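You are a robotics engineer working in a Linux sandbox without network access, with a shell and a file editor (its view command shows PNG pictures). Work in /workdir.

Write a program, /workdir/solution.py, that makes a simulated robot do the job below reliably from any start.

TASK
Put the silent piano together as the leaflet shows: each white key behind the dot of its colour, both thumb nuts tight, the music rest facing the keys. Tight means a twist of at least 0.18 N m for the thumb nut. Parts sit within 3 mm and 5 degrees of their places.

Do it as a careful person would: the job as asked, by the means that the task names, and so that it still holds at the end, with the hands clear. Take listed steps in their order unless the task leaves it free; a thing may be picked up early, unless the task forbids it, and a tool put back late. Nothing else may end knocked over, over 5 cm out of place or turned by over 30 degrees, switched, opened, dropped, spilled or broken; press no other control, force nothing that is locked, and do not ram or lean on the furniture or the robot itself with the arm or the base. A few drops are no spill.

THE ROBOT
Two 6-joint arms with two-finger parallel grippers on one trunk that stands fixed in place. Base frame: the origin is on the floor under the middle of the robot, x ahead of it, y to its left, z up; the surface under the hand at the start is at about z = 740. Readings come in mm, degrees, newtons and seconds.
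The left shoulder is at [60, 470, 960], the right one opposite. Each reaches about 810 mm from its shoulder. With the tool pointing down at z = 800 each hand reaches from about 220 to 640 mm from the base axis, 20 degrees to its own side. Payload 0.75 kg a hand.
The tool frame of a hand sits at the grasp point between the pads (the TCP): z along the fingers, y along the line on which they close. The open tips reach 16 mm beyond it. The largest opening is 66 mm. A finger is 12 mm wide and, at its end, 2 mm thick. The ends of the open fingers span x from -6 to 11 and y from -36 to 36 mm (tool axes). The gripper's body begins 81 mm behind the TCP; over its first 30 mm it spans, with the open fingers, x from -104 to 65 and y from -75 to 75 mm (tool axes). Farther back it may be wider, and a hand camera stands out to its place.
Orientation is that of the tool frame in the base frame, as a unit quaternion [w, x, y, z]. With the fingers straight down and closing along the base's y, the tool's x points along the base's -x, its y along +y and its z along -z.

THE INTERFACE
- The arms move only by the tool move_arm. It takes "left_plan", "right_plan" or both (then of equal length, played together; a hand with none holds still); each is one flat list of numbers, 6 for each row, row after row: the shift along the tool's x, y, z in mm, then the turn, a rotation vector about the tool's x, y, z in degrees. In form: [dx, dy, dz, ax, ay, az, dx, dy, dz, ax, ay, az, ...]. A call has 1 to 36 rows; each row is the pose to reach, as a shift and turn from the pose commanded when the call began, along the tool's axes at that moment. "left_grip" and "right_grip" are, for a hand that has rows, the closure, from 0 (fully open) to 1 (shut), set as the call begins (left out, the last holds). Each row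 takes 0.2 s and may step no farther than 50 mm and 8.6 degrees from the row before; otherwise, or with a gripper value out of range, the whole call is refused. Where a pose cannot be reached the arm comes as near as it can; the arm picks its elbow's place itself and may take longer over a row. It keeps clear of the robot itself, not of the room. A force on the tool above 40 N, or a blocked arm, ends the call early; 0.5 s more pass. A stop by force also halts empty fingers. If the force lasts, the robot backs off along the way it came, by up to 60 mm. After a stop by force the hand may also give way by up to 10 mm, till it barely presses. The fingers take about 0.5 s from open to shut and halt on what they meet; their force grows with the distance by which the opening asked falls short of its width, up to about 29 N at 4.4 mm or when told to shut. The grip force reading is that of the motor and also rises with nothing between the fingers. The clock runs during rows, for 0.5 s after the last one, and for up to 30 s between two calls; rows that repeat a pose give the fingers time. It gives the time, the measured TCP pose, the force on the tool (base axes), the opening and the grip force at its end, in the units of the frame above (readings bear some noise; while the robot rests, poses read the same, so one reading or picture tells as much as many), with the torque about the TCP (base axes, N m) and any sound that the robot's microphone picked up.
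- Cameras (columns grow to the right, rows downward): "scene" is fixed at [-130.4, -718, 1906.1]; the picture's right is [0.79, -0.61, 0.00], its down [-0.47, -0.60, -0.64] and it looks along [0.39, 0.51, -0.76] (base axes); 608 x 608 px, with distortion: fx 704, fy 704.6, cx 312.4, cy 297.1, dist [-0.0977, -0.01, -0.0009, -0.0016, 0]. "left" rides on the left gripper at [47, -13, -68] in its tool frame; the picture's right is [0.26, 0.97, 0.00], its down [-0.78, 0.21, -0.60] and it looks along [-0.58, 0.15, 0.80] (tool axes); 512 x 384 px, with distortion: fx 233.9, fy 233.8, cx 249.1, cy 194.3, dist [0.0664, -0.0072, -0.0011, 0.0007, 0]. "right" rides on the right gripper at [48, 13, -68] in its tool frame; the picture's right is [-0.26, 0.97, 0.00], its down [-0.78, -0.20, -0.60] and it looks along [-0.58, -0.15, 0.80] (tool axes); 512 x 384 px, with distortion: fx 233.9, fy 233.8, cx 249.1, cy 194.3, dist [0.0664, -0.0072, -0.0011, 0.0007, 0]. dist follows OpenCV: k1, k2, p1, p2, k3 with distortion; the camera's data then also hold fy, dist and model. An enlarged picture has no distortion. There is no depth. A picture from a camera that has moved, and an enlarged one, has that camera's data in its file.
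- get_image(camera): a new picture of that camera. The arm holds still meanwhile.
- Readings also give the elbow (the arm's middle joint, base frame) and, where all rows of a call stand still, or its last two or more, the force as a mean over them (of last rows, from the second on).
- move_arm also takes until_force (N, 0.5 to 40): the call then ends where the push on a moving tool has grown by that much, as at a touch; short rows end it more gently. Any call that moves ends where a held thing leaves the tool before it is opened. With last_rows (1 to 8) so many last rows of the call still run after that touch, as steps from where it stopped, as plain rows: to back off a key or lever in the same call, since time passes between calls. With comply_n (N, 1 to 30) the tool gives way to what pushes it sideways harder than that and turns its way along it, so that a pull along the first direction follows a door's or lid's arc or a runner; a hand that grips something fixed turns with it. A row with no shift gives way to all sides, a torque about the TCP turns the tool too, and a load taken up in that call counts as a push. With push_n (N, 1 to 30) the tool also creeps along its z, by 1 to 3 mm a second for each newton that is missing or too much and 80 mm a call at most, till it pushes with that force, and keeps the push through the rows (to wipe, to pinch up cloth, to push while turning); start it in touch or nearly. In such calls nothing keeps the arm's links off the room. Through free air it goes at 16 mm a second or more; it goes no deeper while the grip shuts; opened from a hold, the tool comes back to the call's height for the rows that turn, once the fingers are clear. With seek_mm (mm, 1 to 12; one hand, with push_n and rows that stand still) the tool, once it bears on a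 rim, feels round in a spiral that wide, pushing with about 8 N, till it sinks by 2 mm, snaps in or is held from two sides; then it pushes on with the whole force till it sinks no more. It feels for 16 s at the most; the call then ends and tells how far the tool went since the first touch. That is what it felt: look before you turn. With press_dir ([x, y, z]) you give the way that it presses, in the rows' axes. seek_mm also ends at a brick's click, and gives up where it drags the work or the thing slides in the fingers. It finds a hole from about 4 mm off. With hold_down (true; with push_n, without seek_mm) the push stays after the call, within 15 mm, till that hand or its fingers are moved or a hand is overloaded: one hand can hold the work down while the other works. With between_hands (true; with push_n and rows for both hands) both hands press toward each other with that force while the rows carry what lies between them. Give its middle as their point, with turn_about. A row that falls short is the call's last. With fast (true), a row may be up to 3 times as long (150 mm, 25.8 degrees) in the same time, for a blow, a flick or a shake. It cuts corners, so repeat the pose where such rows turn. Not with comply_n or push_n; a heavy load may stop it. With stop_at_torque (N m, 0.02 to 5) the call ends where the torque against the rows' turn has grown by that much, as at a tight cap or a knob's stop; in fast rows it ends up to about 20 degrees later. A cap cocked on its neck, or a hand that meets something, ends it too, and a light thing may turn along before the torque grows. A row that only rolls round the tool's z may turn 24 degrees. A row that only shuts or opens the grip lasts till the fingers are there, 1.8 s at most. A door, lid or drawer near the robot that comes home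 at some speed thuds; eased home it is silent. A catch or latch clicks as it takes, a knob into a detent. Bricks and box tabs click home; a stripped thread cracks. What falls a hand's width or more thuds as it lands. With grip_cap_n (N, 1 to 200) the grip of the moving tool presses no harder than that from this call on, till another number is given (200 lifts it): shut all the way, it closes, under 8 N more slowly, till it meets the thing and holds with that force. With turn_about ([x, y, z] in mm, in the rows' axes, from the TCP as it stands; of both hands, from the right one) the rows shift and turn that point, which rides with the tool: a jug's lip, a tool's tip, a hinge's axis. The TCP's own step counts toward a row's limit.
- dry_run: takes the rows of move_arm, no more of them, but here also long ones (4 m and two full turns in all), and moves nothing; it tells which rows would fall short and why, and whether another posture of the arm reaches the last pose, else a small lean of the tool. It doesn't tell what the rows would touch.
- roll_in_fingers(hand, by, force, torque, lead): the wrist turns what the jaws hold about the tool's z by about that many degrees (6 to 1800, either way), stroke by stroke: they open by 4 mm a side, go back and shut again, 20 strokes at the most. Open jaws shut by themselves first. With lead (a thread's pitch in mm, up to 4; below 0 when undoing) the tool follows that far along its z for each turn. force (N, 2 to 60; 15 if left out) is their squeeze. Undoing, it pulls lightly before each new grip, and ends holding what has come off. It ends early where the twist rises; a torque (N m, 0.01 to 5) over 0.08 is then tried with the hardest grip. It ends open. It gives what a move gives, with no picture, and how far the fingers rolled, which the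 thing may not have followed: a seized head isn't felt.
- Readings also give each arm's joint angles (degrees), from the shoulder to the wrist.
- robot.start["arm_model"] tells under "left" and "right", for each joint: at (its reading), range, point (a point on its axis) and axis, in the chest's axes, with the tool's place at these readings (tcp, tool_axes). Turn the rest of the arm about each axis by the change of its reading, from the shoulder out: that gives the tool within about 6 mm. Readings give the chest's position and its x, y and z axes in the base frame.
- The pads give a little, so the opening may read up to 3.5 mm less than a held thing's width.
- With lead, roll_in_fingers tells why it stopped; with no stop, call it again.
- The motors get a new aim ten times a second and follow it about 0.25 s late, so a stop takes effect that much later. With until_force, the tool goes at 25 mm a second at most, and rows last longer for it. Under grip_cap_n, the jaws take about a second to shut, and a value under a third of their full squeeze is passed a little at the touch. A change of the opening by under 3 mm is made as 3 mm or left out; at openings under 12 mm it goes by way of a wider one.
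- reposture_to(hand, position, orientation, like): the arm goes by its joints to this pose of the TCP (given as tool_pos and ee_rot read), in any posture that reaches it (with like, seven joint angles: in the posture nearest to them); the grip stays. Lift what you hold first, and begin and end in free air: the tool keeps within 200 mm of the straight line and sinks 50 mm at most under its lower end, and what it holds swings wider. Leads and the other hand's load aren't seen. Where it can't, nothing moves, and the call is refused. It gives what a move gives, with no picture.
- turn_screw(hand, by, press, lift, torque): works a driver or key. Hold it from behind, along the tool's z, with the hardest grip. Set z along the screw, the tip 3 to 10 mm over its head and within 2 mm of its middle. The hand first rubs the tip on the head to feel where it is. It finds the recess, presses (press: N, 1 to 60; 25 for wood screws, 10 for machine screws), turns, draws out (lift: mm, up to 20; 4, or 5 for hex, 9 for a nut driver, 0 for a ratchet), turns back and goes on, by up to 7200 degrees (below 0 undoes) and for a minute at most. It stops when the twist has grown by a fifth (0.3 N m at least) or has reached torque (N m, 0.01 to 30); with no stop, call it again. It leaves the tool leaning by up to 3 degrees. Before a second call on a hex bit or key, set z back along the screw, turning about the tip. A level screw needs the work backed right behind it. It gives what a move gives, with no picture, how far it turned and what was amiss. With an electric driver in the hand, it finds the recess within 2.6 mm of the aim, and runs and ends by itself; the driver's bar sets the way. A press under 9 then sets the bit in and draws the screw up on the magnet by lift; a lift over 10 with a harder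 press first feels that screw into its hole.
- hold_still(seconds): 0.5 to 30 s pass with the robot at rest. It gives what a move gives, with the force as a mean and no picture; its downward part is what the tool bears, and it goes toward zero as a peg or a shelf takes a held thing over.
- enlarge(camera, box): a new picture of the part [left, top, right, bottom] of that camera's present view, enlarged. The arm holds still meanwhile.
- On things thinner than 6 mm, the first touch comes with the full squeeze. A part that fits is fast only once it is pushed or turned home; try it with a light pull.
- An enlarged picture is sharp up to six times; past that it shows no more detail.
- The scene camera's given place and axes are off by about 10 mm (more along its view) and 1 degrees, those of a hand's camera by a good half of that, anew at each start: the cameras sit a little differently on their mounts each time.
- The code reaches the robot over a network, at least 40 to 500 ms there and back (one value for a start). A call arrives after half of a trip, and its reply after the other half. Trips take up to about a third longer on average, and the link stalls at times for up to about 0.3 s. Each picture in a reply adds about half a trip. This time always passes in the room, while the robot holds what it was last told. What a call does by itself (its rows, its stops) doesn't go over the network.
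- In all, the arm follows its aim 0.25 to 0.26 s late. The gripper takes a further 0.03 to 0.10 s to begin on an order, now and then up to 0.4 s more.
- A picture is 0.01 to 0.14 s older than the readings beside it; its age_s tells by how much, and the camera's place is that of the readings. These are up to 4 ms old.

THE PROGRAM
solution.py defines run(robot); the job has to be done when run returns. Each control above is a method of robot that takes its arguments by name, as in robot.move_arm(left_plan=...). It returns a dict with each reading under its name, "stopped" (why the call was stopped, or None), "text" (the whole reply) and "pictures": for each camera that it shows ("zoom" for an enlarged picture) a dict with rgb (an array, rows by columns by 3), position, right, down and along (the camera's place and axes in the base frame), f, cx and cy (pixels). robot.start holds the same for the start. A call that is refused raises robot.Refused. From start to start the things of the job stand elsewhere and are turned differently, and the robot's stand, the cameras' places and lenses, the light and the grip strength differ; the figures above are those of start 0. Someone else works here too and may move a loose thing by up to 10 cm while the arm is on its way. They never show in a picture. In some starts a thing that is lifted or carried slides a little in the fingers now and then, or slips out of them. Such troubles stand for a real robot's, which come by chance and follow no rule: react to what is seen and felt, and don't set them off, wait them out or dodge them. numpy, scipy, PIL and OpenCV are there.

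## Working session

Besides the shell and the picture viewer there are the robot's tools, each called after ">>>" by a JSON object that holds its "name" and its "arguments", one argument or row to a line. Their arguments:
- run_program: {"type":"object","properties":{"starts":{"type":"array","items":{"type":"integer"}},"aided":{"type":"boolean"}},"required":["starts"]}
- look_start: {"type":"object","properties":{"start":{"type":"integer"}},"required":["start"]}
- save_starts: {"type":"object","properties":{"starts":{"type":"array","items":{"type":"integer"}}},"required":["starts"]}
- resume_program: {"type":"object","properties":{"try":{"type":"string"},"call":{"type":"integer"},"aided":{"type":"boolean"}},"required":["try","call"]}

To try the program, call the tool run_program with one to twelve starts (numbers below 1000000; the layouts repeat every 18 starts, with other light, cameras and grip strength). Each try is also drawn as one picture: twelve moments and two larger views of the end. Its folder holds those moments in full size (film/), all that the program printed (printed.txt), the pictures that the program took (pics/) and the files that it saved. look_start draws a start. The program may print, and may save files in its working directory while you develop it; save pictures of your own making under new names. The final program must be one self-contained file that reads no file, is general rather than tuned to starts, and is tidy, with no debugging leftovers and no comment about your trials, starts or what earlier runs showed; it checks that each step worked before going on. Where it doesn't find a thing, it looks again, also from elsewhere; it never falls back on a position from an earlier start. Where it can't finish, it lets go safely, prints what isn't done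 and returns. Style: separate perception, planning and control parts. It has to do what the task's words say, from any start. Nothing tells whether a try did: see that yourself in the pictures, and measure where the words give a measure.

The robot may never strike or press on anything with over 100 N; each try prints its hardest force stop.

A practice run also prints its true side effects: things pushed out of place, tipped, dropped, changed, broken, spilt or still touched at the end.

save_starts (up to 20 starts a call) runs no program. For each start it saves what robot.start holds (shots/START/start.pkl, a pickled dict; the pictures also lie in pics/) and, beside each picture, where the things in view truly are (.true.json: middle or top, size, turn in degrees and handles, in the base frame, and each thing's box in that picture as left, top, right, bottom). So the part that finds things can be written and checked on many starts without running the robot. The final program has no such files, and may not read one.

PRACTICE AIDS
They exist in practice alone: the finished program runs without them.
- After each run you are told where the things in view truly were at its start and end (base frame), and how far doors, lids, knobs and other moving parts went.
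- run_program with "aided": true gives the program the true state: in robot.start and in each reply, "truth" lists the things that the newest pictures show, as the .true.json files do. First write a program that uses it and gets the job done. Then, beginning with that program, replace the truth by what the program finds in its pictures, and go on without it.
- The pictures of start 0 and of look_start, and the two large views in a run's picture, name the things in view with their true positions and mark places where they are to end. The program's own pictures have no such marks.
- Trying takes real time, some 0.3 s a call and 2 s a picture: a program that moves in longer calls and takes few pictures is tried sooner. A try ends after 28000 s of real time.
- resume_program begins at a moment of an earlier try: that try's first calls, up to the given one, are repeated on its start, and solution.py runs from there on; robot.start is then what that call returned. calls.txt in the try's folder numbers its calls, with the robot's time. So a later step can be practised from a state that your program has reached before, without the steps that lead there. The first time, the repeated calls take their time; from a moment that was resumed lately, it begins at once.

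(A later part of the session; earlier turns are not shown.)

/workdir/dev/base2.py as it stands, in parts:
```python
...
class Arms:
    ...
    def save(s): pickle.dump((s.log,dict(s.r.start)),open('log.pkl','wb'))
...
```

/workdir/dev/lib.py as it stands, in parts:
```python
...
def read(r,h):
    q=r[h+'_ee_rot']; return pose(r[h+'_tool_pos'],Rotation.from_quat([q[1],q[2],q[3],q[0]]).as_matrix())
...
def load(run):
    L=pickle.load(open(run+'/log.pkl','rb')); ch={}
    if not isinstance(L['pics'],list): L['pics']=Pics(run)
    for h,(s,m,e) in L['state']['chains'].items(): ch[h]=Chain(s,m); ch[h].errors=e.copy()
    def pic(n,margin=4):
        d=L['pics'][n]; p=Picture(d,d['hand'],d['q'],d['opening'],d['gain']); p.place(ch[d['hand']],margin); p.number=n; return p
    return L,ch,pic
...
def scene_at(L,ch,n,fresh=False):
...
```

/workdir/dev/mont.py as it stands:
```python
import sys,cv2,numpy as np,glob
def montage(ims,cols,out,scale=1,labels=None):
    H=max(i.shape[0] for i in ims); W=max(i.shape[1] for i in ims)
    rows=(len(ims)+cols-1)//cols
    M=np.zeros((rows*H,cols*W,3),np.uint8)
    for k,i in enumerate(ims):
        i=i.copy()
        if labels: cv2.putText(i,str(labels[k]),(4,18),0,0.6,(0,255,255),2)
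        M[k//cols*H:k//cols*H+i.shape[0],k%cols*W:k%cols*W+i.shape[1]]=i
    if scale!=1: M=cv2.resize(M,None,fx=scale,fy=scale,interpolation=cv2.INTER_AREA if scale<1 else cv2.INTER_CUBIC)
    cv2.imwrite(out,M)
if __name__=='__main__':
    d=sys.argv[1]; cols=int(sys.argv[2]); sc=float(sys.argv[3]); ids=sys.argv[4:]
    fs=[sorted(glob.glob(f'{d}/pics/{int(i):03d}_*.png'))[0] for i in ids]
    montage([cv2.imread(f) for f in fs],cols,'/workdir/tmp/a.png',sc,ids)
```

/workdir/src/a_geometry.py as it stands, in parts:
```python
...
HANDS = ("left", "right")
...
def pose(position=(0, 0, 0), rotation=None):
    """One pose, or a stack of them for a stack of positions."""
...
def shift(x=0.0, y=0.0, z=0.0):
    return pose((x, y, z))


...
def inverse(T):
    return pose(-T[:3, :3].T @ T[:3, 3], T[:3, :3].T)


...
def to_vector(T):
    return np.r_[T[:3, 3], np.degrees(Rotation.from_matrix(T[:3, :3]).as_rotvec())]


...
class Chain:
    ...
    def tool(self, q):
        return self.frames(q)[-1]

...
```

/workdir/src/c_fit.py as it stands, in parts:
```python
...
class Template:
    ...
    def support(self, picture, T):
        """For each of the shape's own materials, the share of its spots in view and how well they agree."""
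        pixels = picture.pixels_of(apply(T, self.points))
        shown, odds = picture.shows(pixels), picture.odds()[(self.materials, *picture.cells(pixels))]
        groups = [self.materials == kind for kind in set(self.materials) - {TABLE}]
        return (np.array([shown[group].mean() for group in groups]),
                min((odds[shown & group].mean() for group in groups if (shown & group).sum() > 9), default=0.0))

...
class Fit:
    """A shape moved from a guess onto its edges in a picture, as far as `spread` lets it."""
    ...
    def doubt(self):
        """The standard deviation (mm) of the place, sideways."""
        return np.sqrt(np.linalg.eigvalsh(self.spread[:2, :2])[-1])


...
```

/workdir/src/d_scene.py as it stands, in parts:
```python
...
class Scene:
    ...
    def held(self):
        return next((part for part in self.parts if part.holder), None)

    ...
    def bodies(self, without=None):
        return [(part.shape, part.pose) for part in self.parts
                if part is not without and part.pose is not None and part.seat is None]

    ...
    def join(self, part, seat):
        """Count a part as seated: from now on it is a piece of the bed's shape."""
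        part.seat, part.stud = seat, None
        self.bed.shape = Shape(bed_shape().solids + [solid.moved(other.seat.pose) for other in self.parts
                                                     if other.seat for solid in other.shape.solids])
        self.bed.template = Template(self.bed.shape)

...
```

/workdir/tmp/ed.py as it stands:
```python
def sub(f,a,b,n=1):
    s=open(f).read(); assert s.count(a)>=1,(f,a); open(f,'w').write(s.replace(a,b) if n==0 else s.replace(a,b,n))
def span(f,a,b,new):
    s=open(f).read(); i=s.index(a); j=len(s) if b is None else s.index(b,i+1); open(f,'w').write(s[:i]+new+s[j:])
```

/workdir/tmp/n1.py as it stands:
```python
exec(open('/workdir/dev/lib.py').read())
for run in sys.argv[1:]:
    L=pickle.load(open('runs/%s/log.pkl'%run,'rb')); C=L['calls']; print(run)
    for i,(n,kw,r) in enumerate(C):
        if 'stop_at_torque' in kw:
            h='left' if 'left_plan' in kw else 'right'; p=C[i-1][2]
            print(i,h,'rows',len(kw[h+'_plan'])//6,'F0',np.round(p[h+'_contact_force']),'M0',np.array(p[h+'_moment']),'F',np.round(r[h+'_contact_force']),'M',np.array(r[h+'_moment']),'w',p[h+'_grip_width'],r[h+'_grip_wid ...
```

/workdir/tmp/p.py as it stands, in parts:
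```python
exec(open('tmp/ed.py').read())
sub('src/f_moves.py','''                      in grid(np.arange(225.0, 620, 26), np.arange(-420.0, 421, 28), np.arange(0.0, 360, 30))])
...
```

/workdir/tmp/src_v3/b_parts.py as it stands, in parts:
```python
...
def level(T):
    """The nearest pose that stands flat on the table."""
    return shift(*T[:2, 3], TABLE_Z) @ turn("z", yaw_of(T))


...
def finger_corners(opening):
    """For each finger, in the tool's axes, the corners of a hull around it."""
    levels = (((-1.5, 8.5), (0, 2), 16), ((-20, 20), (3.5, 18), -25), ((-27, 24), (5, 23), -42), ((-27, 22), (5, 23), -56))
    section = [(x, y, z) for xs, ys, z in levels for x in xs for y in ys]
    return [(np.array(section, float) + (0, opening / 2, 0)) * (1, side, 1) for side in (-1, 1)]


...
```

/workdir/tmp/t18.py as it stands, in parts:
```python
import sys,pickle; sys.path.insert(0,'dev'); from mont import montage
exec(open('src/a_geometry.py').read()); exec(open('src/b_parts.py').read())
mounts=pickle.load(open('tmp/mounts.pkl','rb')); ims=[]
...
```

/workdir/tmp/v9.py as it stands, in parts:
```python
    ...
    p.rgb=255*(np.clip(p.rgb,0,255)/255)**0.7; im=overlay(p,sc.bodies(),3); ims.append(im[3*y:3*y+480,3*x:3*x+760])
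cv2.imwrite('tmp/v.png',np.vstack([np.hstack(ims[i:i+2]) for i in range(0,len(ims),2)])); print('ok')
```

```bash
cd /workdir && sed -i 's/p=C\[i-1\]\[2\]/p=[c for c in C[:i] if h+"_moment" in c[2]][-1][2]/' tmp/n1.py && python3 tmp/n1.py 014_start4 014_start7 | cut -c1-260
```

```text
014_start4
478 right rows 21 F0 [ 2. -0.  6.] M0 [-0.13  0.28 -0.03] F [14.  6.  2.] M [ 0.05  0.42 -0.01] w 24.6 24.6 32.5 
479 right rows 17 F0 [14.  6.  2.] M0 [ 0.05  0.42 -0.01] F [-14.  -7.   1.] M [ 0.25 -0.29  0.04] w 24.6 24.6 33.0 
488 right rows 6 F0 [5. 2. 6.] M0 [-0.29  0.27  0.05] F [7. 3. 3.] M [-0.17  0.15  0.04] w 24.6 24.6 33.5 
489 right rows 6 F0 [7. 3. 3.] M0 [-0.17  0.15  0.04] F [-10.  -5.   1.] M [-0.01 -0.43  0.03] w 24.6 24.6 32.8 
490 right rows 1 F0 [-10.  -5.   1.] M0 [-0.01 -0.43  0.03] F [-10.  -6.   1.] M [-0.09 -0.5   0.05] w 24.6 24.6 33.0 
500 right rows 6 F0 [-11.  -5.   3.] M0 [ 0.06 -0.35 -0.02] F [2. 0. 4.] M [-0.12  0.1   0.05] w 24.6 24.6 33.2 
501 right rows 6 F0 [2. 0. 4.] M0 [-0.12  0.1   0.05] F [2. 0. 5.] M [-0.18  0.23  0.03] w 24.6 24.6 32.8 
502 right rows 1 F0 [2. 0. 5.] M0 [-0.18  0.23  0.03] F [5. 1. 5.] M [-0.25  0.17  0.04] w 24.6 24.6 32.9 
512 right rows 6 F0 [-1. -1.  4.] M0 [-0.12  0.06 -0.04] F [0. 0. 1.] M [-0.22  0.27 -0.03] w 24.6 24.6 32.9 
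513 right rows 6 F0 [0. 0. 1.] M0 [-0.22  0.27 -0.03] F [-8. -4.  1.] M [-0.04 -0.49  0.05] w 24.6 24.6 32.7 
514 right rows 1 F0 [-8. -4.  1.] M0 [-0.04 -0.49  0.05] F [-5. -3.  1.] M [ 0.17 -0.11  0.01] w 24.6 24.6 33.2 
524 right rows 6 F0 [-8. -4.  4.] M0 [ 0.08 -0.23 -0.05] F [-9. -5.  3.] M [ 0.04 -0.19  0.04] w 24.6 24.6 32.6 
525 right rows 6 F0 [-9. -5.  3.] M0 [ 0.04 -0.19  0.04] F [0. 0. 5.] M [-0.07 -0.09  0.03] w 24.6 24.6 32.9 
526 right rows 1 F0 [0. 0. 5.] M0 [-0.07 -0.09  0.03] F [4. 1. 6.] M [-0.17  0.    0.01] w 24.6 24.6 33.5 
534 right rows 21 F0 [8. 3. 8.] M0 [-0.33  0.33 -0.03] F [-10.  -4.   4.] M [ 0.09 -0.37  0.06] w 24.6 24.6 33.0 
535 right rows 17 F0 [-10.  -4.   4.] M0 [ 0.09 -0.37  0.06] F [-2. -2.  7.] M [-0.1  -0.21  0.05] w 24.6 24.6 33.6 
543 right rows 21 F0 [ 0. -1.  6.] M0 [-0.28  0.28 -0.04] F [-10.  -5.   2.] M [ 0.04 -0.35  0.02] w 24.6 24.6 33.3 
544 right rows 17 F0 [-10.  -5.   2.] M0 [ 0.04 -0.35  0.02] F [-1. -2.  6.] M [-0.08 -0.15  0.07] w 24.6 24.5 32.9 
552 right rows 21 F0 [7. 2. 7.] M0 [ 0.05  0.39 -0.03] F [2. 1. 1.] M [-0.17  0.18 -0.22] w 24.2 24.2 32.9 stopped in row 17 (right hand): the torque grew by the amount asked; the commanded pose is now the measured on
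561 right rows 22 F0 [2. 1. 6.] M0 [-0.32  0.3  -0.04] F [10.  5.  2.] M [-0.18  0.31 -0.17] w 24.2 24.3 32.5 stopped in row 3 (right hand): the torque grew by the amount asked; the commanded pose is now the measured one
568 right rows 22 F0 [-10.  -5.   2.] M0 [ 0.02 -0.36 -0.01] F [4. 2. 0.] M [-0.21  0.29 -0.16] w 24.3 24.3 32.7 stopped in row 3 (right hand): the torque grew by the amount asked; the commanded pose is now the measured one
586 right rows 11 F0 [7. 4. 8.] M0 [-0.3   0.32  0.11] F [-13. -16.   2.] M [ 0.49 -0.15  0.18] w 24.6 24.6 33.1 
595 right rows 12 F0 [-8. -6.  3.] M0 [-0.13 -0.03  0.03] F [-13. -14.  -1.] M [ 0.3  -0.06  0.15] w 24.6 24.6 33.0 
601 right rows 12 F0 [-18. -13.   1.] M0 [ 0.22 -0.3  -0.11] F [-14. -18.   1.] M [ 0.45 -0.08  0.14] w 24.6 24.6 32.7 
607 right rows 12 F0 [-18. -12.   2.] M0 [ 0.04 -0.45 -0.15] F [-14. -16.   0.] M [ 0.42 -0.01  0.11] w 24.5 24.3 33.4 
613 right rows 12 F0 [-19. -13.   0.] M0 [ 0.26 -0.32 -0.13] F [-15. -17.   0.] M [ 0.49 -0.08  0.15] w 24.3 24.3 32.6 
619 right rows 12 F0 [-16. -12.   3.] M0 [ 0.06 -0.19 -0.11] F [-18. -19.   1.] M [ 0.49 -0.11  0.12] w 24.3 24.3 32.8 
625 right rows 12 F0 [14.  9.  7.] M0 [-0.34  0.18  0.1 ] F [-12. -16.  -4.] M [ 0.39 -0.07  0.09] w 24.6 24.6 32.8 
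635 right rows 12 F0 [16. 10.  5.] M0 [-0.3   0.22  0.1 ] F [-14. -18.  -1.] M [ 0.39 -0.08  0.14] w 24.8 24.8 32.8 
643 right rows 12 F0 [16. 11.  5.] M0 [-0.31  0.22  0.15] F [-14. -18.  -2.] M [ 0.44 -0.12  0.12] w 24.8 25.0 32.8 
651 right rows 12 F0 [-18. -12.   2.] M0 [ 0.04 -0.4  -0.16] F [-16. -19.   1.] M [ 0.45 -0.09  0.12] w 25.0 25.0 32.5 
659 right rows 12 F0 [-9. -7.  2.] M0 [-0.03 -0.29 -0.09] F [-16. -18.   1.] M [ 0.45 -0.06  0.11] w 25.0 25.0 33.3 
667 right rows 12 F0 [-17. -13.   1.] M0 [ 0.01 -0.4  -0.15] F [-15. -17.   1.] M [0.27 0.05 0.11] w 24.8 24.8 33.6 
673 right rows 12 F0 [-1. -2.  4.] M0 [-0.2   0.06  0.09] F [-17. -19.   3.] M [ 0.4  -0.01  0.11] w 24.8 24.8 33.2 
679 right rows 12 F0 [8. 6. 6.] M0 [-0.28  0.24  0.15] F [-16. -19.   2.] M [ 0.38 -0.02  0.09] w 24.6 24.6 33.1 
685 right rows 12 F0 [14.  9.  7.] M0 [-0.3   0.26  0.13] F [-19. -20.   2.] M [ 0.35 -0.02  0.06] w 24.6 24.5 32.6 
691 right rows 12 F0 [5. 4. 4.] M0 [-0.29  0.09  0.07] F [-17. -20.   2.] M [ 0.4  -0.19  0.12] w 24.5 24.3 33.4 
697 right rows 12 F0 [13.  9.  7.] M0 [-0.39  0.19  0.09] F [-18. -20.   2.] M [0.46 0.   0.11] w 24.3 24.3 33.3 
707 right rows 12 F0 [-17. -11.   0.] M0 [ 0.13 -0.53 -0.12] F [-18. -22.   1.] M [ 0.51 -0.12  0.14] w 24.3 24.3 32.9 
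717 right rows 12 F0 [6. 5. 3.] M0 [-0.2   0.19  0.13] F [-19. -21.   2.] M [0.44 0.04 0.13] w 24.3 24.3 32.5 
725 right rows 12 F0 [9. 5. 5.] M0 [-0.37  0.31  0.14] F [-14. -15.   2.] M [0.34 0.17 0.1 ] w 24.3 24.3 33.4 
731 right rows 12 F0 [-14. -11.   4.] M0 [ 0.33 -0.36 -0.12] F [-20. -23.   3.] M [ 0.45 -0.06  0.11] w 24.3 24.3 33.4 
739 right rows 12 F0 [8. 4. 5.] M0 [-0.31  0.31  0.14] F [-20. -21.   3.] M [0.48 0.08 0.1 ] w 24.3 24.3 33.0 
747 right rows 12 F0 [-2. -3.  2.] M0 [-0.16  0.08  0.05] F [-2. -1.  4.] M [ 0.03  0.44 -0.09] w 24.3 24.3 33.1 
753 right rows 12 F0 [-17. -12.  -0.] M0 [ 0.36 -0.32 -0.18] F [-16. -19.  -2.] M [ 0.4  -0.11  0.24] w 24.3 24.6 33.0 
761 right rows 12 F0 [-5. -5.  2.] M0 [ 0.   -0.23 -0.05] F [-16. -10.  -4.] M [ 0.13 -0.31 -0.21] w 24.6 24.3 32.8 stopped in row 3 (right hand): the torque grew by the amount asked; the commanded pose is now the measured one
768 right rows 12 F0 [-9. -8.  2.] M0 [-0.01 -0.36 -0.16] F [-14. -11.  -3.] M [ 0.16 -0.28 -0.18] w 24.6 24.5 32.5 stopped in row 3 (right hand): the torque grew by the amount asked; the commanded pose is now the measured one
777 right rows 12 F0 [10.  6.  7.] M0 [-0.32  0.21  0.15] F [-12. -17.  -0.] M [ 0.18 -0.15  0.28] w 24.6 24.8 33.0 
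783 right rows 12 F0 [10.  6.  7.] M0 [-0.31  0.21  0.06] F [-14. -18.   1.] M [ 0.36 -0.06  0.3 ] w 24.8 24.8 32.9 
789 right rows 12 F0 [-11.  -9.   4.] M0 [-0.02  0.12  0.09] F [-14. -10.  -4.] M [ 0.19 -0.28 -0.2 ] w 24.8 24.5 32.9 stopped in row 3 (right hand): the torque grew by the amount asked; the commanded pose is now the measured one
796 right rows 12 F0 [-4. -4.  4.] M0 [-0.05 -0.08 -0.04] F [-14. -11.  -3.] M [ 0.18 -0.29 -0.2 ] w 24.8 24.3 32.9 stopped in row 3 (right hand): the torque grew by the amount asked; the commanded pose is now the measured one
803 right rows 12 F0 [-3. -2.  5.] M0 [-0.22  0.02  0.04] F [-14.  -9.  -3.] M [ 0.19 -0.28 -0.17] w 24.8 24.5 32.5 stopped in row 3 (right hand): the torque grew by the amount asked; the commanded pose is now the measured one
014_start7
413 left rows 14 F0 [-1.  1.  5.] M0 [-0.01  0.3   0.02] F [-3.  3.  4.] M [ 0.2  -0.06 -0.03] w 24.5 24.5 27.2 
420 left rows 19 F0 [-10.   4.   3.] M0 [-0.1   0.25  0.  ] F [-19.  11.   0.] M [-0.04 -0.32  0.04] w 24.5 24.5 27.3 
439 left rows 19 F0 [-17.  11.  -1.] M0 [-0.37 -0.2  -0.07] F [-20.  11.  -1.] M [-0.07 -0.41  0.03] w 24.5 24.5 27.2 
447 left rows 20 F0 [-15.   9.   4.] M0 [-0.08 -0.14  0.  ] F [-18.  10.   0.] M [ 0.06 -0.2   0.03] w 24.5 24.5 27.1 
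453 left rows 20 F0 [-16.  12.   0.] M0 [-0.11 -0.26  0.  ] F [-18.  10.   0.] M [-0.06 -0.24  0.07] w 24.5 24.5 27.0 
461 left rows 19 F0 [-18.  12.   0.] M0 [-0.26 -0.45 -0.11] F [-18.  10.  -2.] M [ 0.03 -0.22  0.03] w 24.5 24.5 27.1 
467 left rows 19 F0 [-16.  11.  -0.] M0 [-0.04 -0.17 -0.02] F [ 2. -0.  4.] M [ 0.22 -0.1   0.04] w 24.5 24.5 27.1 
473 left rows 19 F0 [-10.   7.   3.] M0 [ 0.05 -0.27 -0.01] F [-18.  10.  -3.] M [ 0.02 -0.17  0.05] w 24.5 24.5 27.3 
479 left rows 19 F0 [ 1. -2.  5.] M0 [-0.02  0.29 -0.02] F [-18.   9.   0.] M [-0.16 -0.24  0.03] w 24.5 24.5 26.8 
489 left rows 20 F0 [ 5. -4.  2.] M0 [0.07 0.19 0.09] F [-17.   9.  -0.] M [ 0.01 -0.11  0.08] w 24.5 24.5 27.2 
499 left rows 20 F0 [-12.   8.   1.] M0 [-0.33 -0.06 -0.02] F [-17.   8.   0.] M [-0.11 -0.19  0.06] w 24.5 24.5 27.1 
505 left rows 20 F0 [11. -7.  4.] M0 [0.08 0.27 0.06] F [-17.   8.   0.] M [-0.03 -0.44  0.05] w 24.5 24.5 27.3 
511 left rows 20 F0 [ 1. -1.  3.] M0 [0.1  0.26 0.  ] F [-18.   9.   1.] M [-0.31 -0.41  0.03] w 24.5 24.5 27.2 
517 left rows 20 F0 [ 9. -5.  5.] M0 [0.08 0.24 0.  ] F [-17.   8.  -1.] M [-0.06 -0.47  0.02] w 24.5 24.5 26.8 
527 left rows 19 F0 [-2.  0.  5.] M0 [-0.11 -0.04 -0.08] F [-20.   9.   3.] M [ 0.01 -0.34  0.33] w 24.5 24.5 26.9 
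535 left rows 19 F0 [ 14. -11.   9.] M0 [0.09 0.42 0.11] F [-19.   8.   2.] M [-0.17 -0.3   0.38] w 24.5 24.5 26.4 
543 left rows 20 F0 [11. -8.  6.] M0 [0.11 0.3  0.1 ] F [-15.   8.   1.] M [ 0.05 -0.22  0.4 ] w 24.5 24.5 26.7 
551 left rows 20 F0 [ 14. -10.   7.] M0 [0.04 0.35 0.1 ] F [-19.  10.   2.] M [ 0.02 -0.21  0.37] w 24.5 24.5 27.0 
559 left rows 19 F0 [ 1. -0.  1.] M0 [-0.06  0.26  0.03] F [-9.  5.  1.] M [ 0.   -0.27  0.27] w 24.5 24.5 26.5 
567 left rows 19 F0 [-18.  13.   2.] M0 [-0.19 -0.34 -0.1 ] F [-16.  11.  -4.] M [-0.13 -0.14 -0.07] w 24.5 24.5 27.2 stopped in row 3 (left hand): the torque grew by the amount asked; the commanded pose is now the measured one
573 left rows 20 F0 [ 15. -10.   7.] M0 [-0.06  0.36  0.02] F [-18.  12.  -2.] M [-0.24 -0.14 -0.19] w 24.5 24.5 26.8 stopped in row 3 (left hand): the torque grew by the amount asked; the commanded pose is now the measured one
581 left rows 20 F0 [-18.  10.   1.] M0 [-0.05 -0.06 -0.05] F [-17.  12.  -4.] M [-0.16 -0.2  -0.12] w 24.5 24.5 27.0 stopped in row 3 (left hand): the torque grew by the amount asked; the commanded pose is now the measured one
```

```bash
cd /workdir && cat > tmp/n1.py <<'E'
exec(open('/workdir/dev/lib.py').read())
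for run in sys.argv[1:]:
    L=pickle.load(open('runs/%s/log.pkl'%run,'rb')); C=L['calls']; print(run); out=[]
    for i,(n,kw,r) in enumerate(C):
        if 'stop_at_torque' in kw:
            h='left' if 'left_plan' in kw else 'right'; p=[c for c in C[:i] if h+"_moment" in c[2]][-1][2]
            tz=lambda r:-read(r,h)[:3,2]@r[h+'_moment']
            out.append('%d: %.2f>%.2f%s'%(i,tz(p),tz(r),' STOP' if r['stopped'] else ''))
    print(' | '.join(out))
E
python3 tmp/n1.py 014_start4 014_start7 014_start9; python3 - <<'E'
import pickle
L=pickle.load(open('/workdir/runs/014_start4/log.pkl','rb')); print(L['calls'][552][2]['text'][:1500])
E
```

```text
014_start4
478: -0.02>-0.01 | 479: -0.01>0.03 | 488: 0.06>0.04 | 489: 0.04>0.02 | 490: 0.02>0.04 | 500: -0.03>0.05 | 501: 0.05>0.03 | 502: 0.03>0.04 | 512: -0.04>-0.02 | 513: -0.02>0.04 | 514: 0.04>0.01 | 524: -0.05>0.04 | 525: 0.04>0.03 | 526: 0.03>0.01 | 534: -0.02>0.05 | 535: 0.05>0.05 | 543: -0.04>0.01 | 544: 0.01>0.07 | 552: -0.03>-0.22 STOP | 561: -0.03>-0.16 STOP | 568: -0.01>-0.15 STOP | 586: -0.01>-0.07 | 595: 0.04>-0.00 | 601: 0.02>-0.08 | 607: 0.05>-0.09 | 613: 0.01>-0.09 | 619: -0.02>-0.11 | 625: 0.02>-0.10 | 635: 0.01>-0.05 | 643: 0.05>-0.09 | 651: 0.03>-0.10 | 659: 0.04>-0.10 | 667: 0.04>-0.02 | 673: 0.06>-0.08 | 679: 0.04>-0.09 | 685: 0.02>-0.10 | 691: 0.03>-0.08 | 697: 0.01>-0.11 | 707: 0.11>-0.10 | 717: 0.04>-0.08 | 725: 0.00>-0.05 | 731: 0.04>-0.10 | 739: 0.00>-0.12 | 747: 0.02>-0.08 | 753: -0.04>0.03 | 761: 0.05>-0.08 STOP | 768: 0.01>-0.07 STOP | 777: 0.05>0.16 | 783: -0.03>0.10 | 789: 0.03>-0.10 STOP | 796: -0.00>-0.09 STOP | 803: 0.03>-0.07 STOP
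014_start7
413: 0.01>-0.03 | 420: -0.02>0.00 | 439: -0.01>-0.02 | 447: 0.03>0.01 | 453: 0.04>0.04 | 461: -0.02>0.01 | 467: 0.00>0.04 | 473: 0.02>0.03 | 479: -0.05>-0.00 | 489: 0.06>0.07 | 499: 0.02>0.03 | 505: 0.02>-0.00 | 511: -0.04>-0.03 | 517: -0.04>-0.03 | 527: -0.06>0.29 | 535: 0.05>0.34 | 543: 0.05>0.37 | 551: 0.05>0.34 | 559: 0.00>0.24 | 567: -0.04>-0.04 STOP | 573: -0.02>-0.15 STOP | 581: -0.04>-0.08 STOP
014_start9

clock: 989.7
left_tool_pos: [308.2, 471.6, 966.7]
left_ee_rot: [0.007, 0.678, 0.734, 0.03]
left_contact_force: [0.7, 0.2, -0.9]
left_moment: [0.03, -0.01, -0.01]
left_grip_width: 20.5
left_gripper_force: 0.0
left_joint angles: [1.4, -19.9, 0.0, 128.6, -2.3, 68.4, -83.4]
left_elbow: [14.1, 471.0, 1262.1]
right_tool_pos: [562.5, -253.1, 815.4]
right_ee_rot: [-0.001, -0.427, 0.904, -0.008]
right_contact_force: [2.5, 1.0, 1.3]
right_moment: [-0.17, 0.18, -0.22]
right_grip_width: 24.2
right_gripper_force: 32.9
right_joint angles: [23.7, 48.7, 0.0, 60.5, -1.0, 71.0, -26.6]
right_elbow: [301.9, -363.9, 1113.1]
right joints allow a turn about the tool's z of: [200.0, -140.0]
chest position: [-0.2, -0.1, 959.9]
chest axes: [[1.0, 0.0, 0.0], [0.0, 1.0, 0.0], [0.0, 0.0, 1.0]]
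stopped in row 17 (right hand): the torque grew by the amount asked; the commanded pose is now the measured one
```

```bash
cd /workdir && cat > tmp/b1.py <<'E'
exec(open('/workdir/dev/lib.py').read())
ims=[]
for run in sys.argv[1:]:
  L,ch,pic=load('runs/'+run); G={}
  for n in range(min(len(L['pics']),260)):
    d=L['pics'][n]; o=d['opening']; k=next((c for c in (11.3,19.5,24.5,35.5,66) if abs(o-c)<1.0),None)
    if k and len(G.setdefault((d['hand'],k),[]))<14: G[d['hand'],k].append(n)
  for h in HANDS:
    for k in (11.3,24.5,66):
        ns=G.get((h,k),[])
        if not ns: ims.append(np.zeros((384,512,3),np.uint8)); continue
        im=np.percentile([L['pics'][n]['rgb'] for n in ns],80,axis=0); im=(255*(im/255)**0.7).astype(np.uint8)[...,::-1].copy(); p=pic(ns[0])
        cs,_=cv2.findContours(p.blind.astype(np.uint8),cv2.RETR_LIST,cv2.CHAIN_APPROX_SIMPLE); cv2.drawContours(im,cs,-1,(255,0,255),1); cv2.putText(im,'%s %s %d'%(h,k,len(ns)),(5,18),0,0.55,(0,255,255),1); ims.append(im)
cv2.imwrite('tmp/v.png',np.vstack([np.hstack(ims[i:i+3]) for i in range(0,len(ims),3)]))
E
python3 tmp/b1.py 014_start1 014_start7
```

```text
(no output)
```

View /workdir/tmp/v.png

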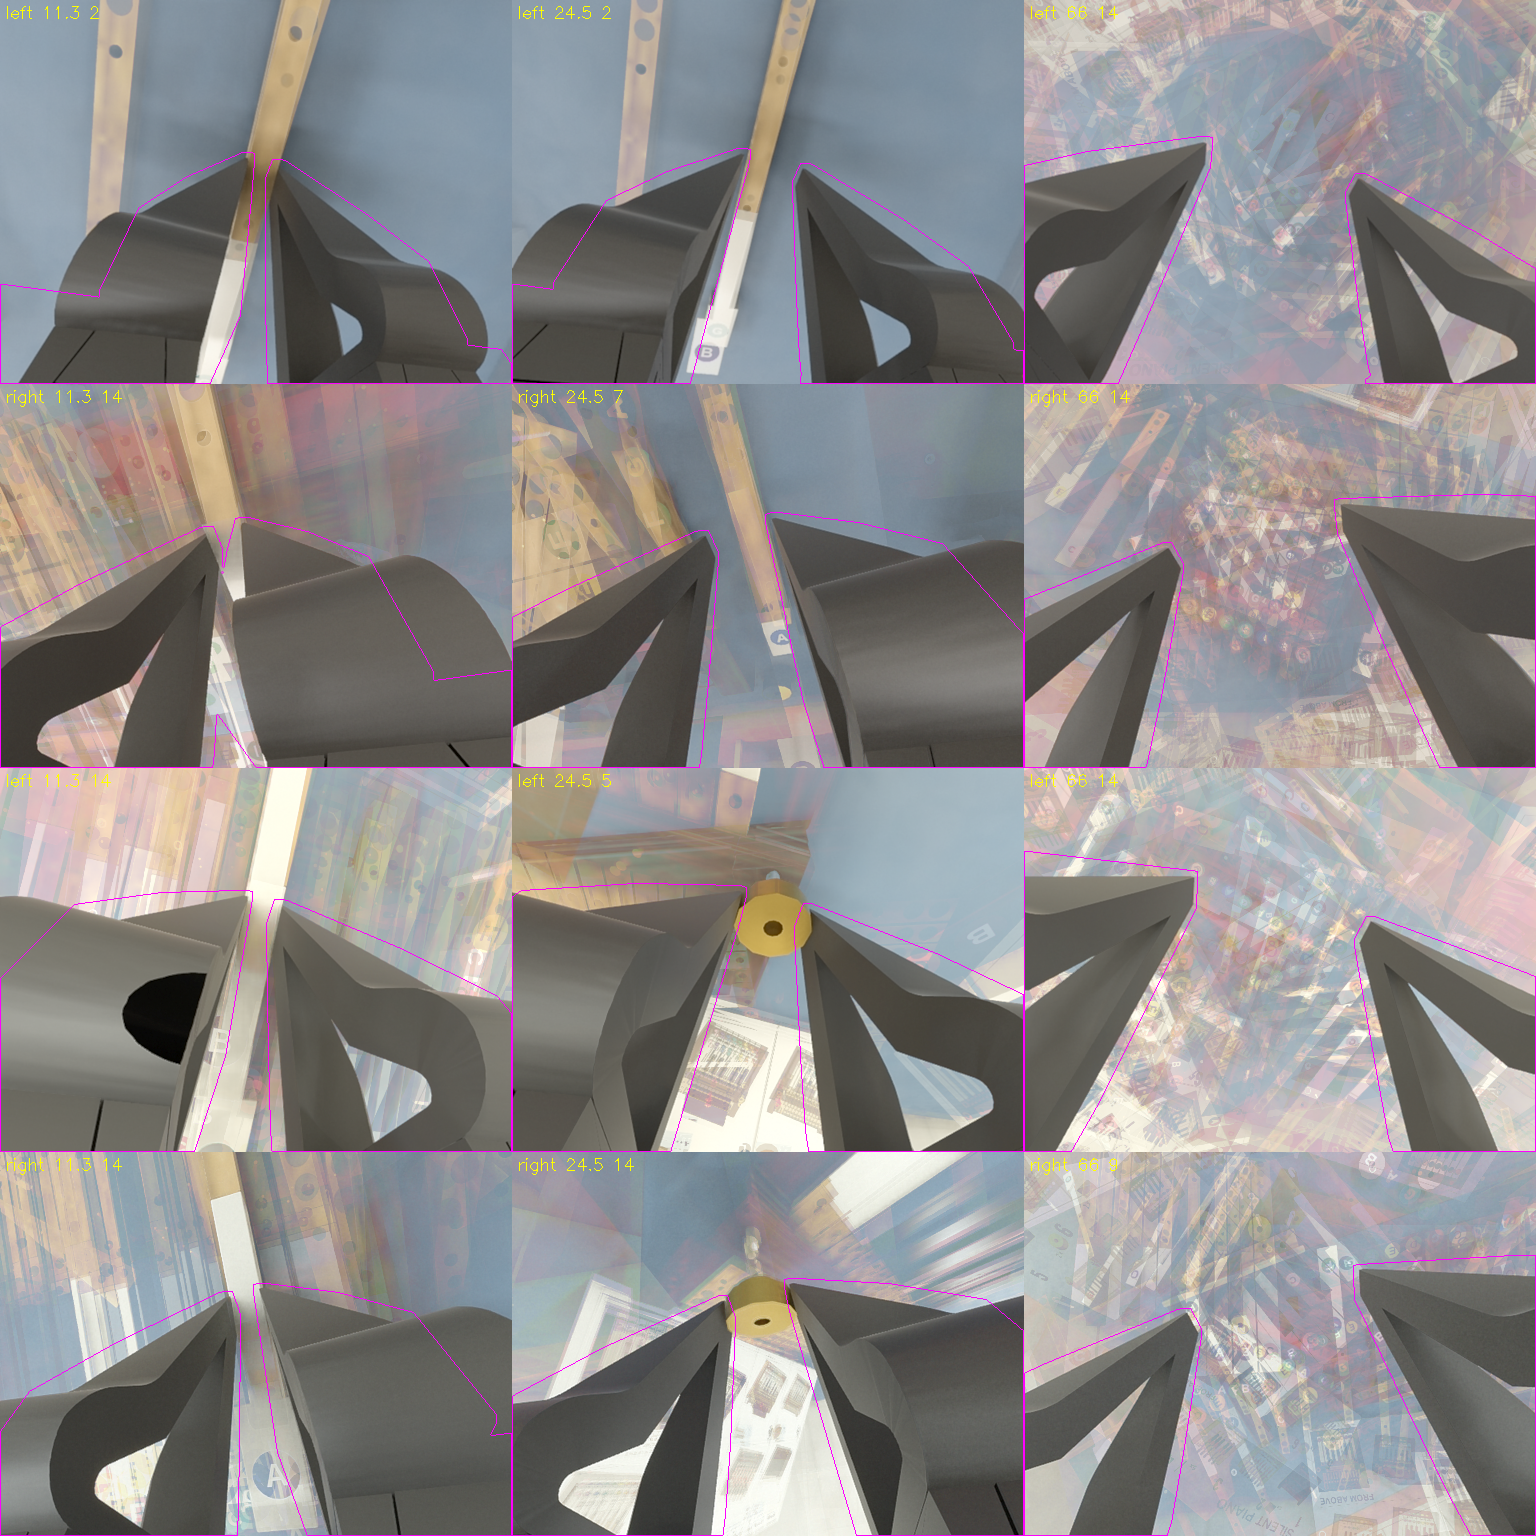

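```bash
cd /workdir && cat > tmp/e.py <<'E'
exec(open('tmp/ed.py').read())
sub('src/b_parts.py',"""    levels = (((-1.5, 8.5), (0, 2), 16), ((-20, 20), (3.5, 18), -25), ((-27, 24), (5, 23), -42), ((-27, 22), (5, 23), -56))
""","""    levels = (((-1.5, 8.5), (0, 2), 16), ((-20, 20), (3.5, 18), -25), ((-27, 24), (5, 23), -42),
              ((-27, 22), (5, 30), -45), ((-27, 22), (5, 36), -53), ((-27, 22), (5, 36), -60))
""")
E
python3 tmp/e.py; python3 tmp/b1.py 014_start1 014_start7; python3 -c "
import cv2; im=cv2.imread('/workdir/tmp/v.png'); cv2.imwrite('/workdir/tmp/v.png',cv2.resize(im[:,:1024],None,fx=.6,fy=.6,interpolation=cv2.INTER_AREA))"
```

```text
(no output)
```

View /workdir/tmp/v.png

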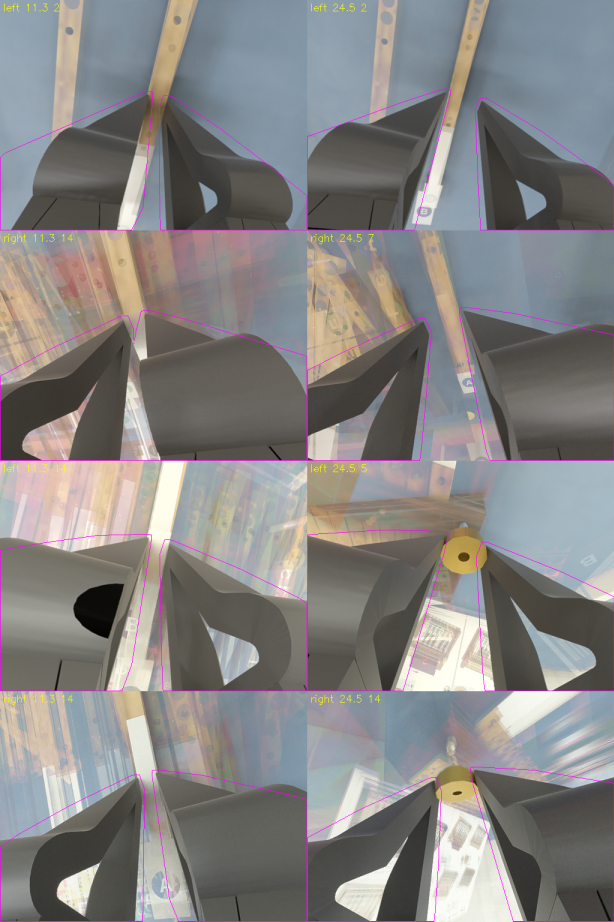

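```bash
cd /workdir && cat > tmp/b2.py <<'E'
exec(open('/workdir/dev/lib.py').read())
import re
rows=[]; rng=np.random.default_rng(0)
for s in (1,2,4,5,7,9,11):
    run='runs/014_start%d'%s; L,ch,pic=load(run); txt=open(run+'/notes.txt').read()
    ns=[int(n) for n in re.findall(r'bed pic (\d+)',txt)][::3]+[int(n) for n in re.findall(r'hold pic (\d+)[^\n]*\n[^\n]*TROUBLE in confirm the key bed',txt)][:4]
    for n in ns:
        sc=scene_at(L,ch,n); p=pic(n); P=sc.held()
        if sc.bed.pose is None: continue
        if P: P.pose=ch[P.holder].tool(p.q)@P.in_hand
        for nut in sc.parts:
            if nut.kind=='nut' and nut.pose is not None and nut.pose[2,3]>780 and nut.seat is None and not nut.holder: nut.stud=sc.seats[0]
        out=[s,n,sum(q.seat is not None for q in sc.parts)]
        for d in (0,12,40):
            a=rng.uniform(0,6.3); G=level(sc.bed.pose)@shift(d*np.cos(a),d*np.sin(a))
            f=Fit(p,sc.bed.shape,G,sc.AT_REST,sc.bodies(sc.bed),None,(8.,4.,2.,1.5)); v=to_vector(inverse(sc.bed.pose)@f.pose)
            shown,agree=sc.bed.template.support(p,f.pose); out+=[len(f.edges.ids),f.count,f.share,f.doubt(),np.hypot(*v[:2]),agree]
        rows.append(out)
R=np.array(rows); np.save(sys.argv[1],R); print(len(R))
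for k,name in enumerate(('true','12mm','40mm')):
    X=R[:,3+6*k:9+6*k]; print(name); print(np.percentile(X,[0,2,10,50,90,98,100],axis=0))
print(R[np.argsort(R[:,5])[:14],:9])
E
time python3 tmp/b2.py tmp/b2a.npy
```

```text
180
true
[[ 140.     43.      0.15    0.06    0.05   -1.  ]
 [ 168.58  103.96    0.37    0.07    0.08   -1.  ]
 [ 210.9   144.9     0.58    0.1     0.14   -0.88]
 [ 336.    281.5     0.84    0.17    0.36    0.1 ]
 [ 583.7   511.3     0.94    0.31    1.05    0.6 ]
 [ 761.24  631.52    0.97    0.59    2.11    0.71]
 [1038.    996.      0.99    0.99    6.41    1.  ]]
12mm
[[139.     0.     0.     0.14   2.58  -1.  ]
 [166.96   2.     0.01   0.17   7.21  -1.  ]
 [205.     7.     0.02   0.29   9.87  -1.  ]
 [381.    47.     0.13   0.78  11.91  -0.17]
 [560.4  194.4    0.4    1.74  13.48   0.41]
 [666.7  344.62   0.56   2.    14.77   0.67]
 [931.   427.     0.76   2.    15.7    0.8 ]]
40mm
[[ 101.      0.      0.      0.23   34.69   -1.  ]
 [ 114.74    0.58    0.      0.27   36.45   -1.  ]
 [ 194.8     3.      0.01    0.43   38.12   -1.  ]
 [ 376.     24.5     0.07    1.01   39.99   -0.59]
 [ 608.9   104.1     0.18    2.     41.96    0.  ]
 [ 803.72  171.56    0.29    2.     43.1     0.14]
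 [1001.    253.      0.58    2.     43.81    0.53]]
[[ 11.    98.     8.   419.    64.     0.15   0.99   6.41  -0.13]
 [  5.    95.    10.   239.    43.     0.17   0.61   0.75  -1.  ]
 [ 11.   143.    14.   264.    96.     0.36   0.3    1.05   0.66]
 [  7.   188.    15.   321.   164.     0.37   0.64   0.37  -0.32]
 [  7.   181.    15.   315.   163.     0.37   0.65   0.24  -0.3 ]
 [ 11.   153.    14.   258.    97.     0.38   0.3    0.15   0.57]
 [  9.   187.    14.   269.   146.     0.39   0.18   0.22   0.6 ]
 [  9.   180.    14.   264.   145.     0.41   0.18   0.36   0.62]
 [ 11.   148.    14.   262.   109.     0.42   0.31   0.71   0.65]
 [  9.   165.    14.   277.   159.     0.42   0.17   0.06   0.71]
 [ 11.   158.    14.   263.   115.     0.44   0.29   0.33   0.56]
 [  2.   310.    13.   400.   216.     0.47   0.57   2.05   0.51]
 [  7.   193.    15.   345.   197.     0.47   0.53   0.89  -0.22]
 [  9.   173.    14.   288.   166.     0.48   0.18   1.3    0.61]]
real	2m22.085s
user	2m20.552s
sys	0m1.420s
```

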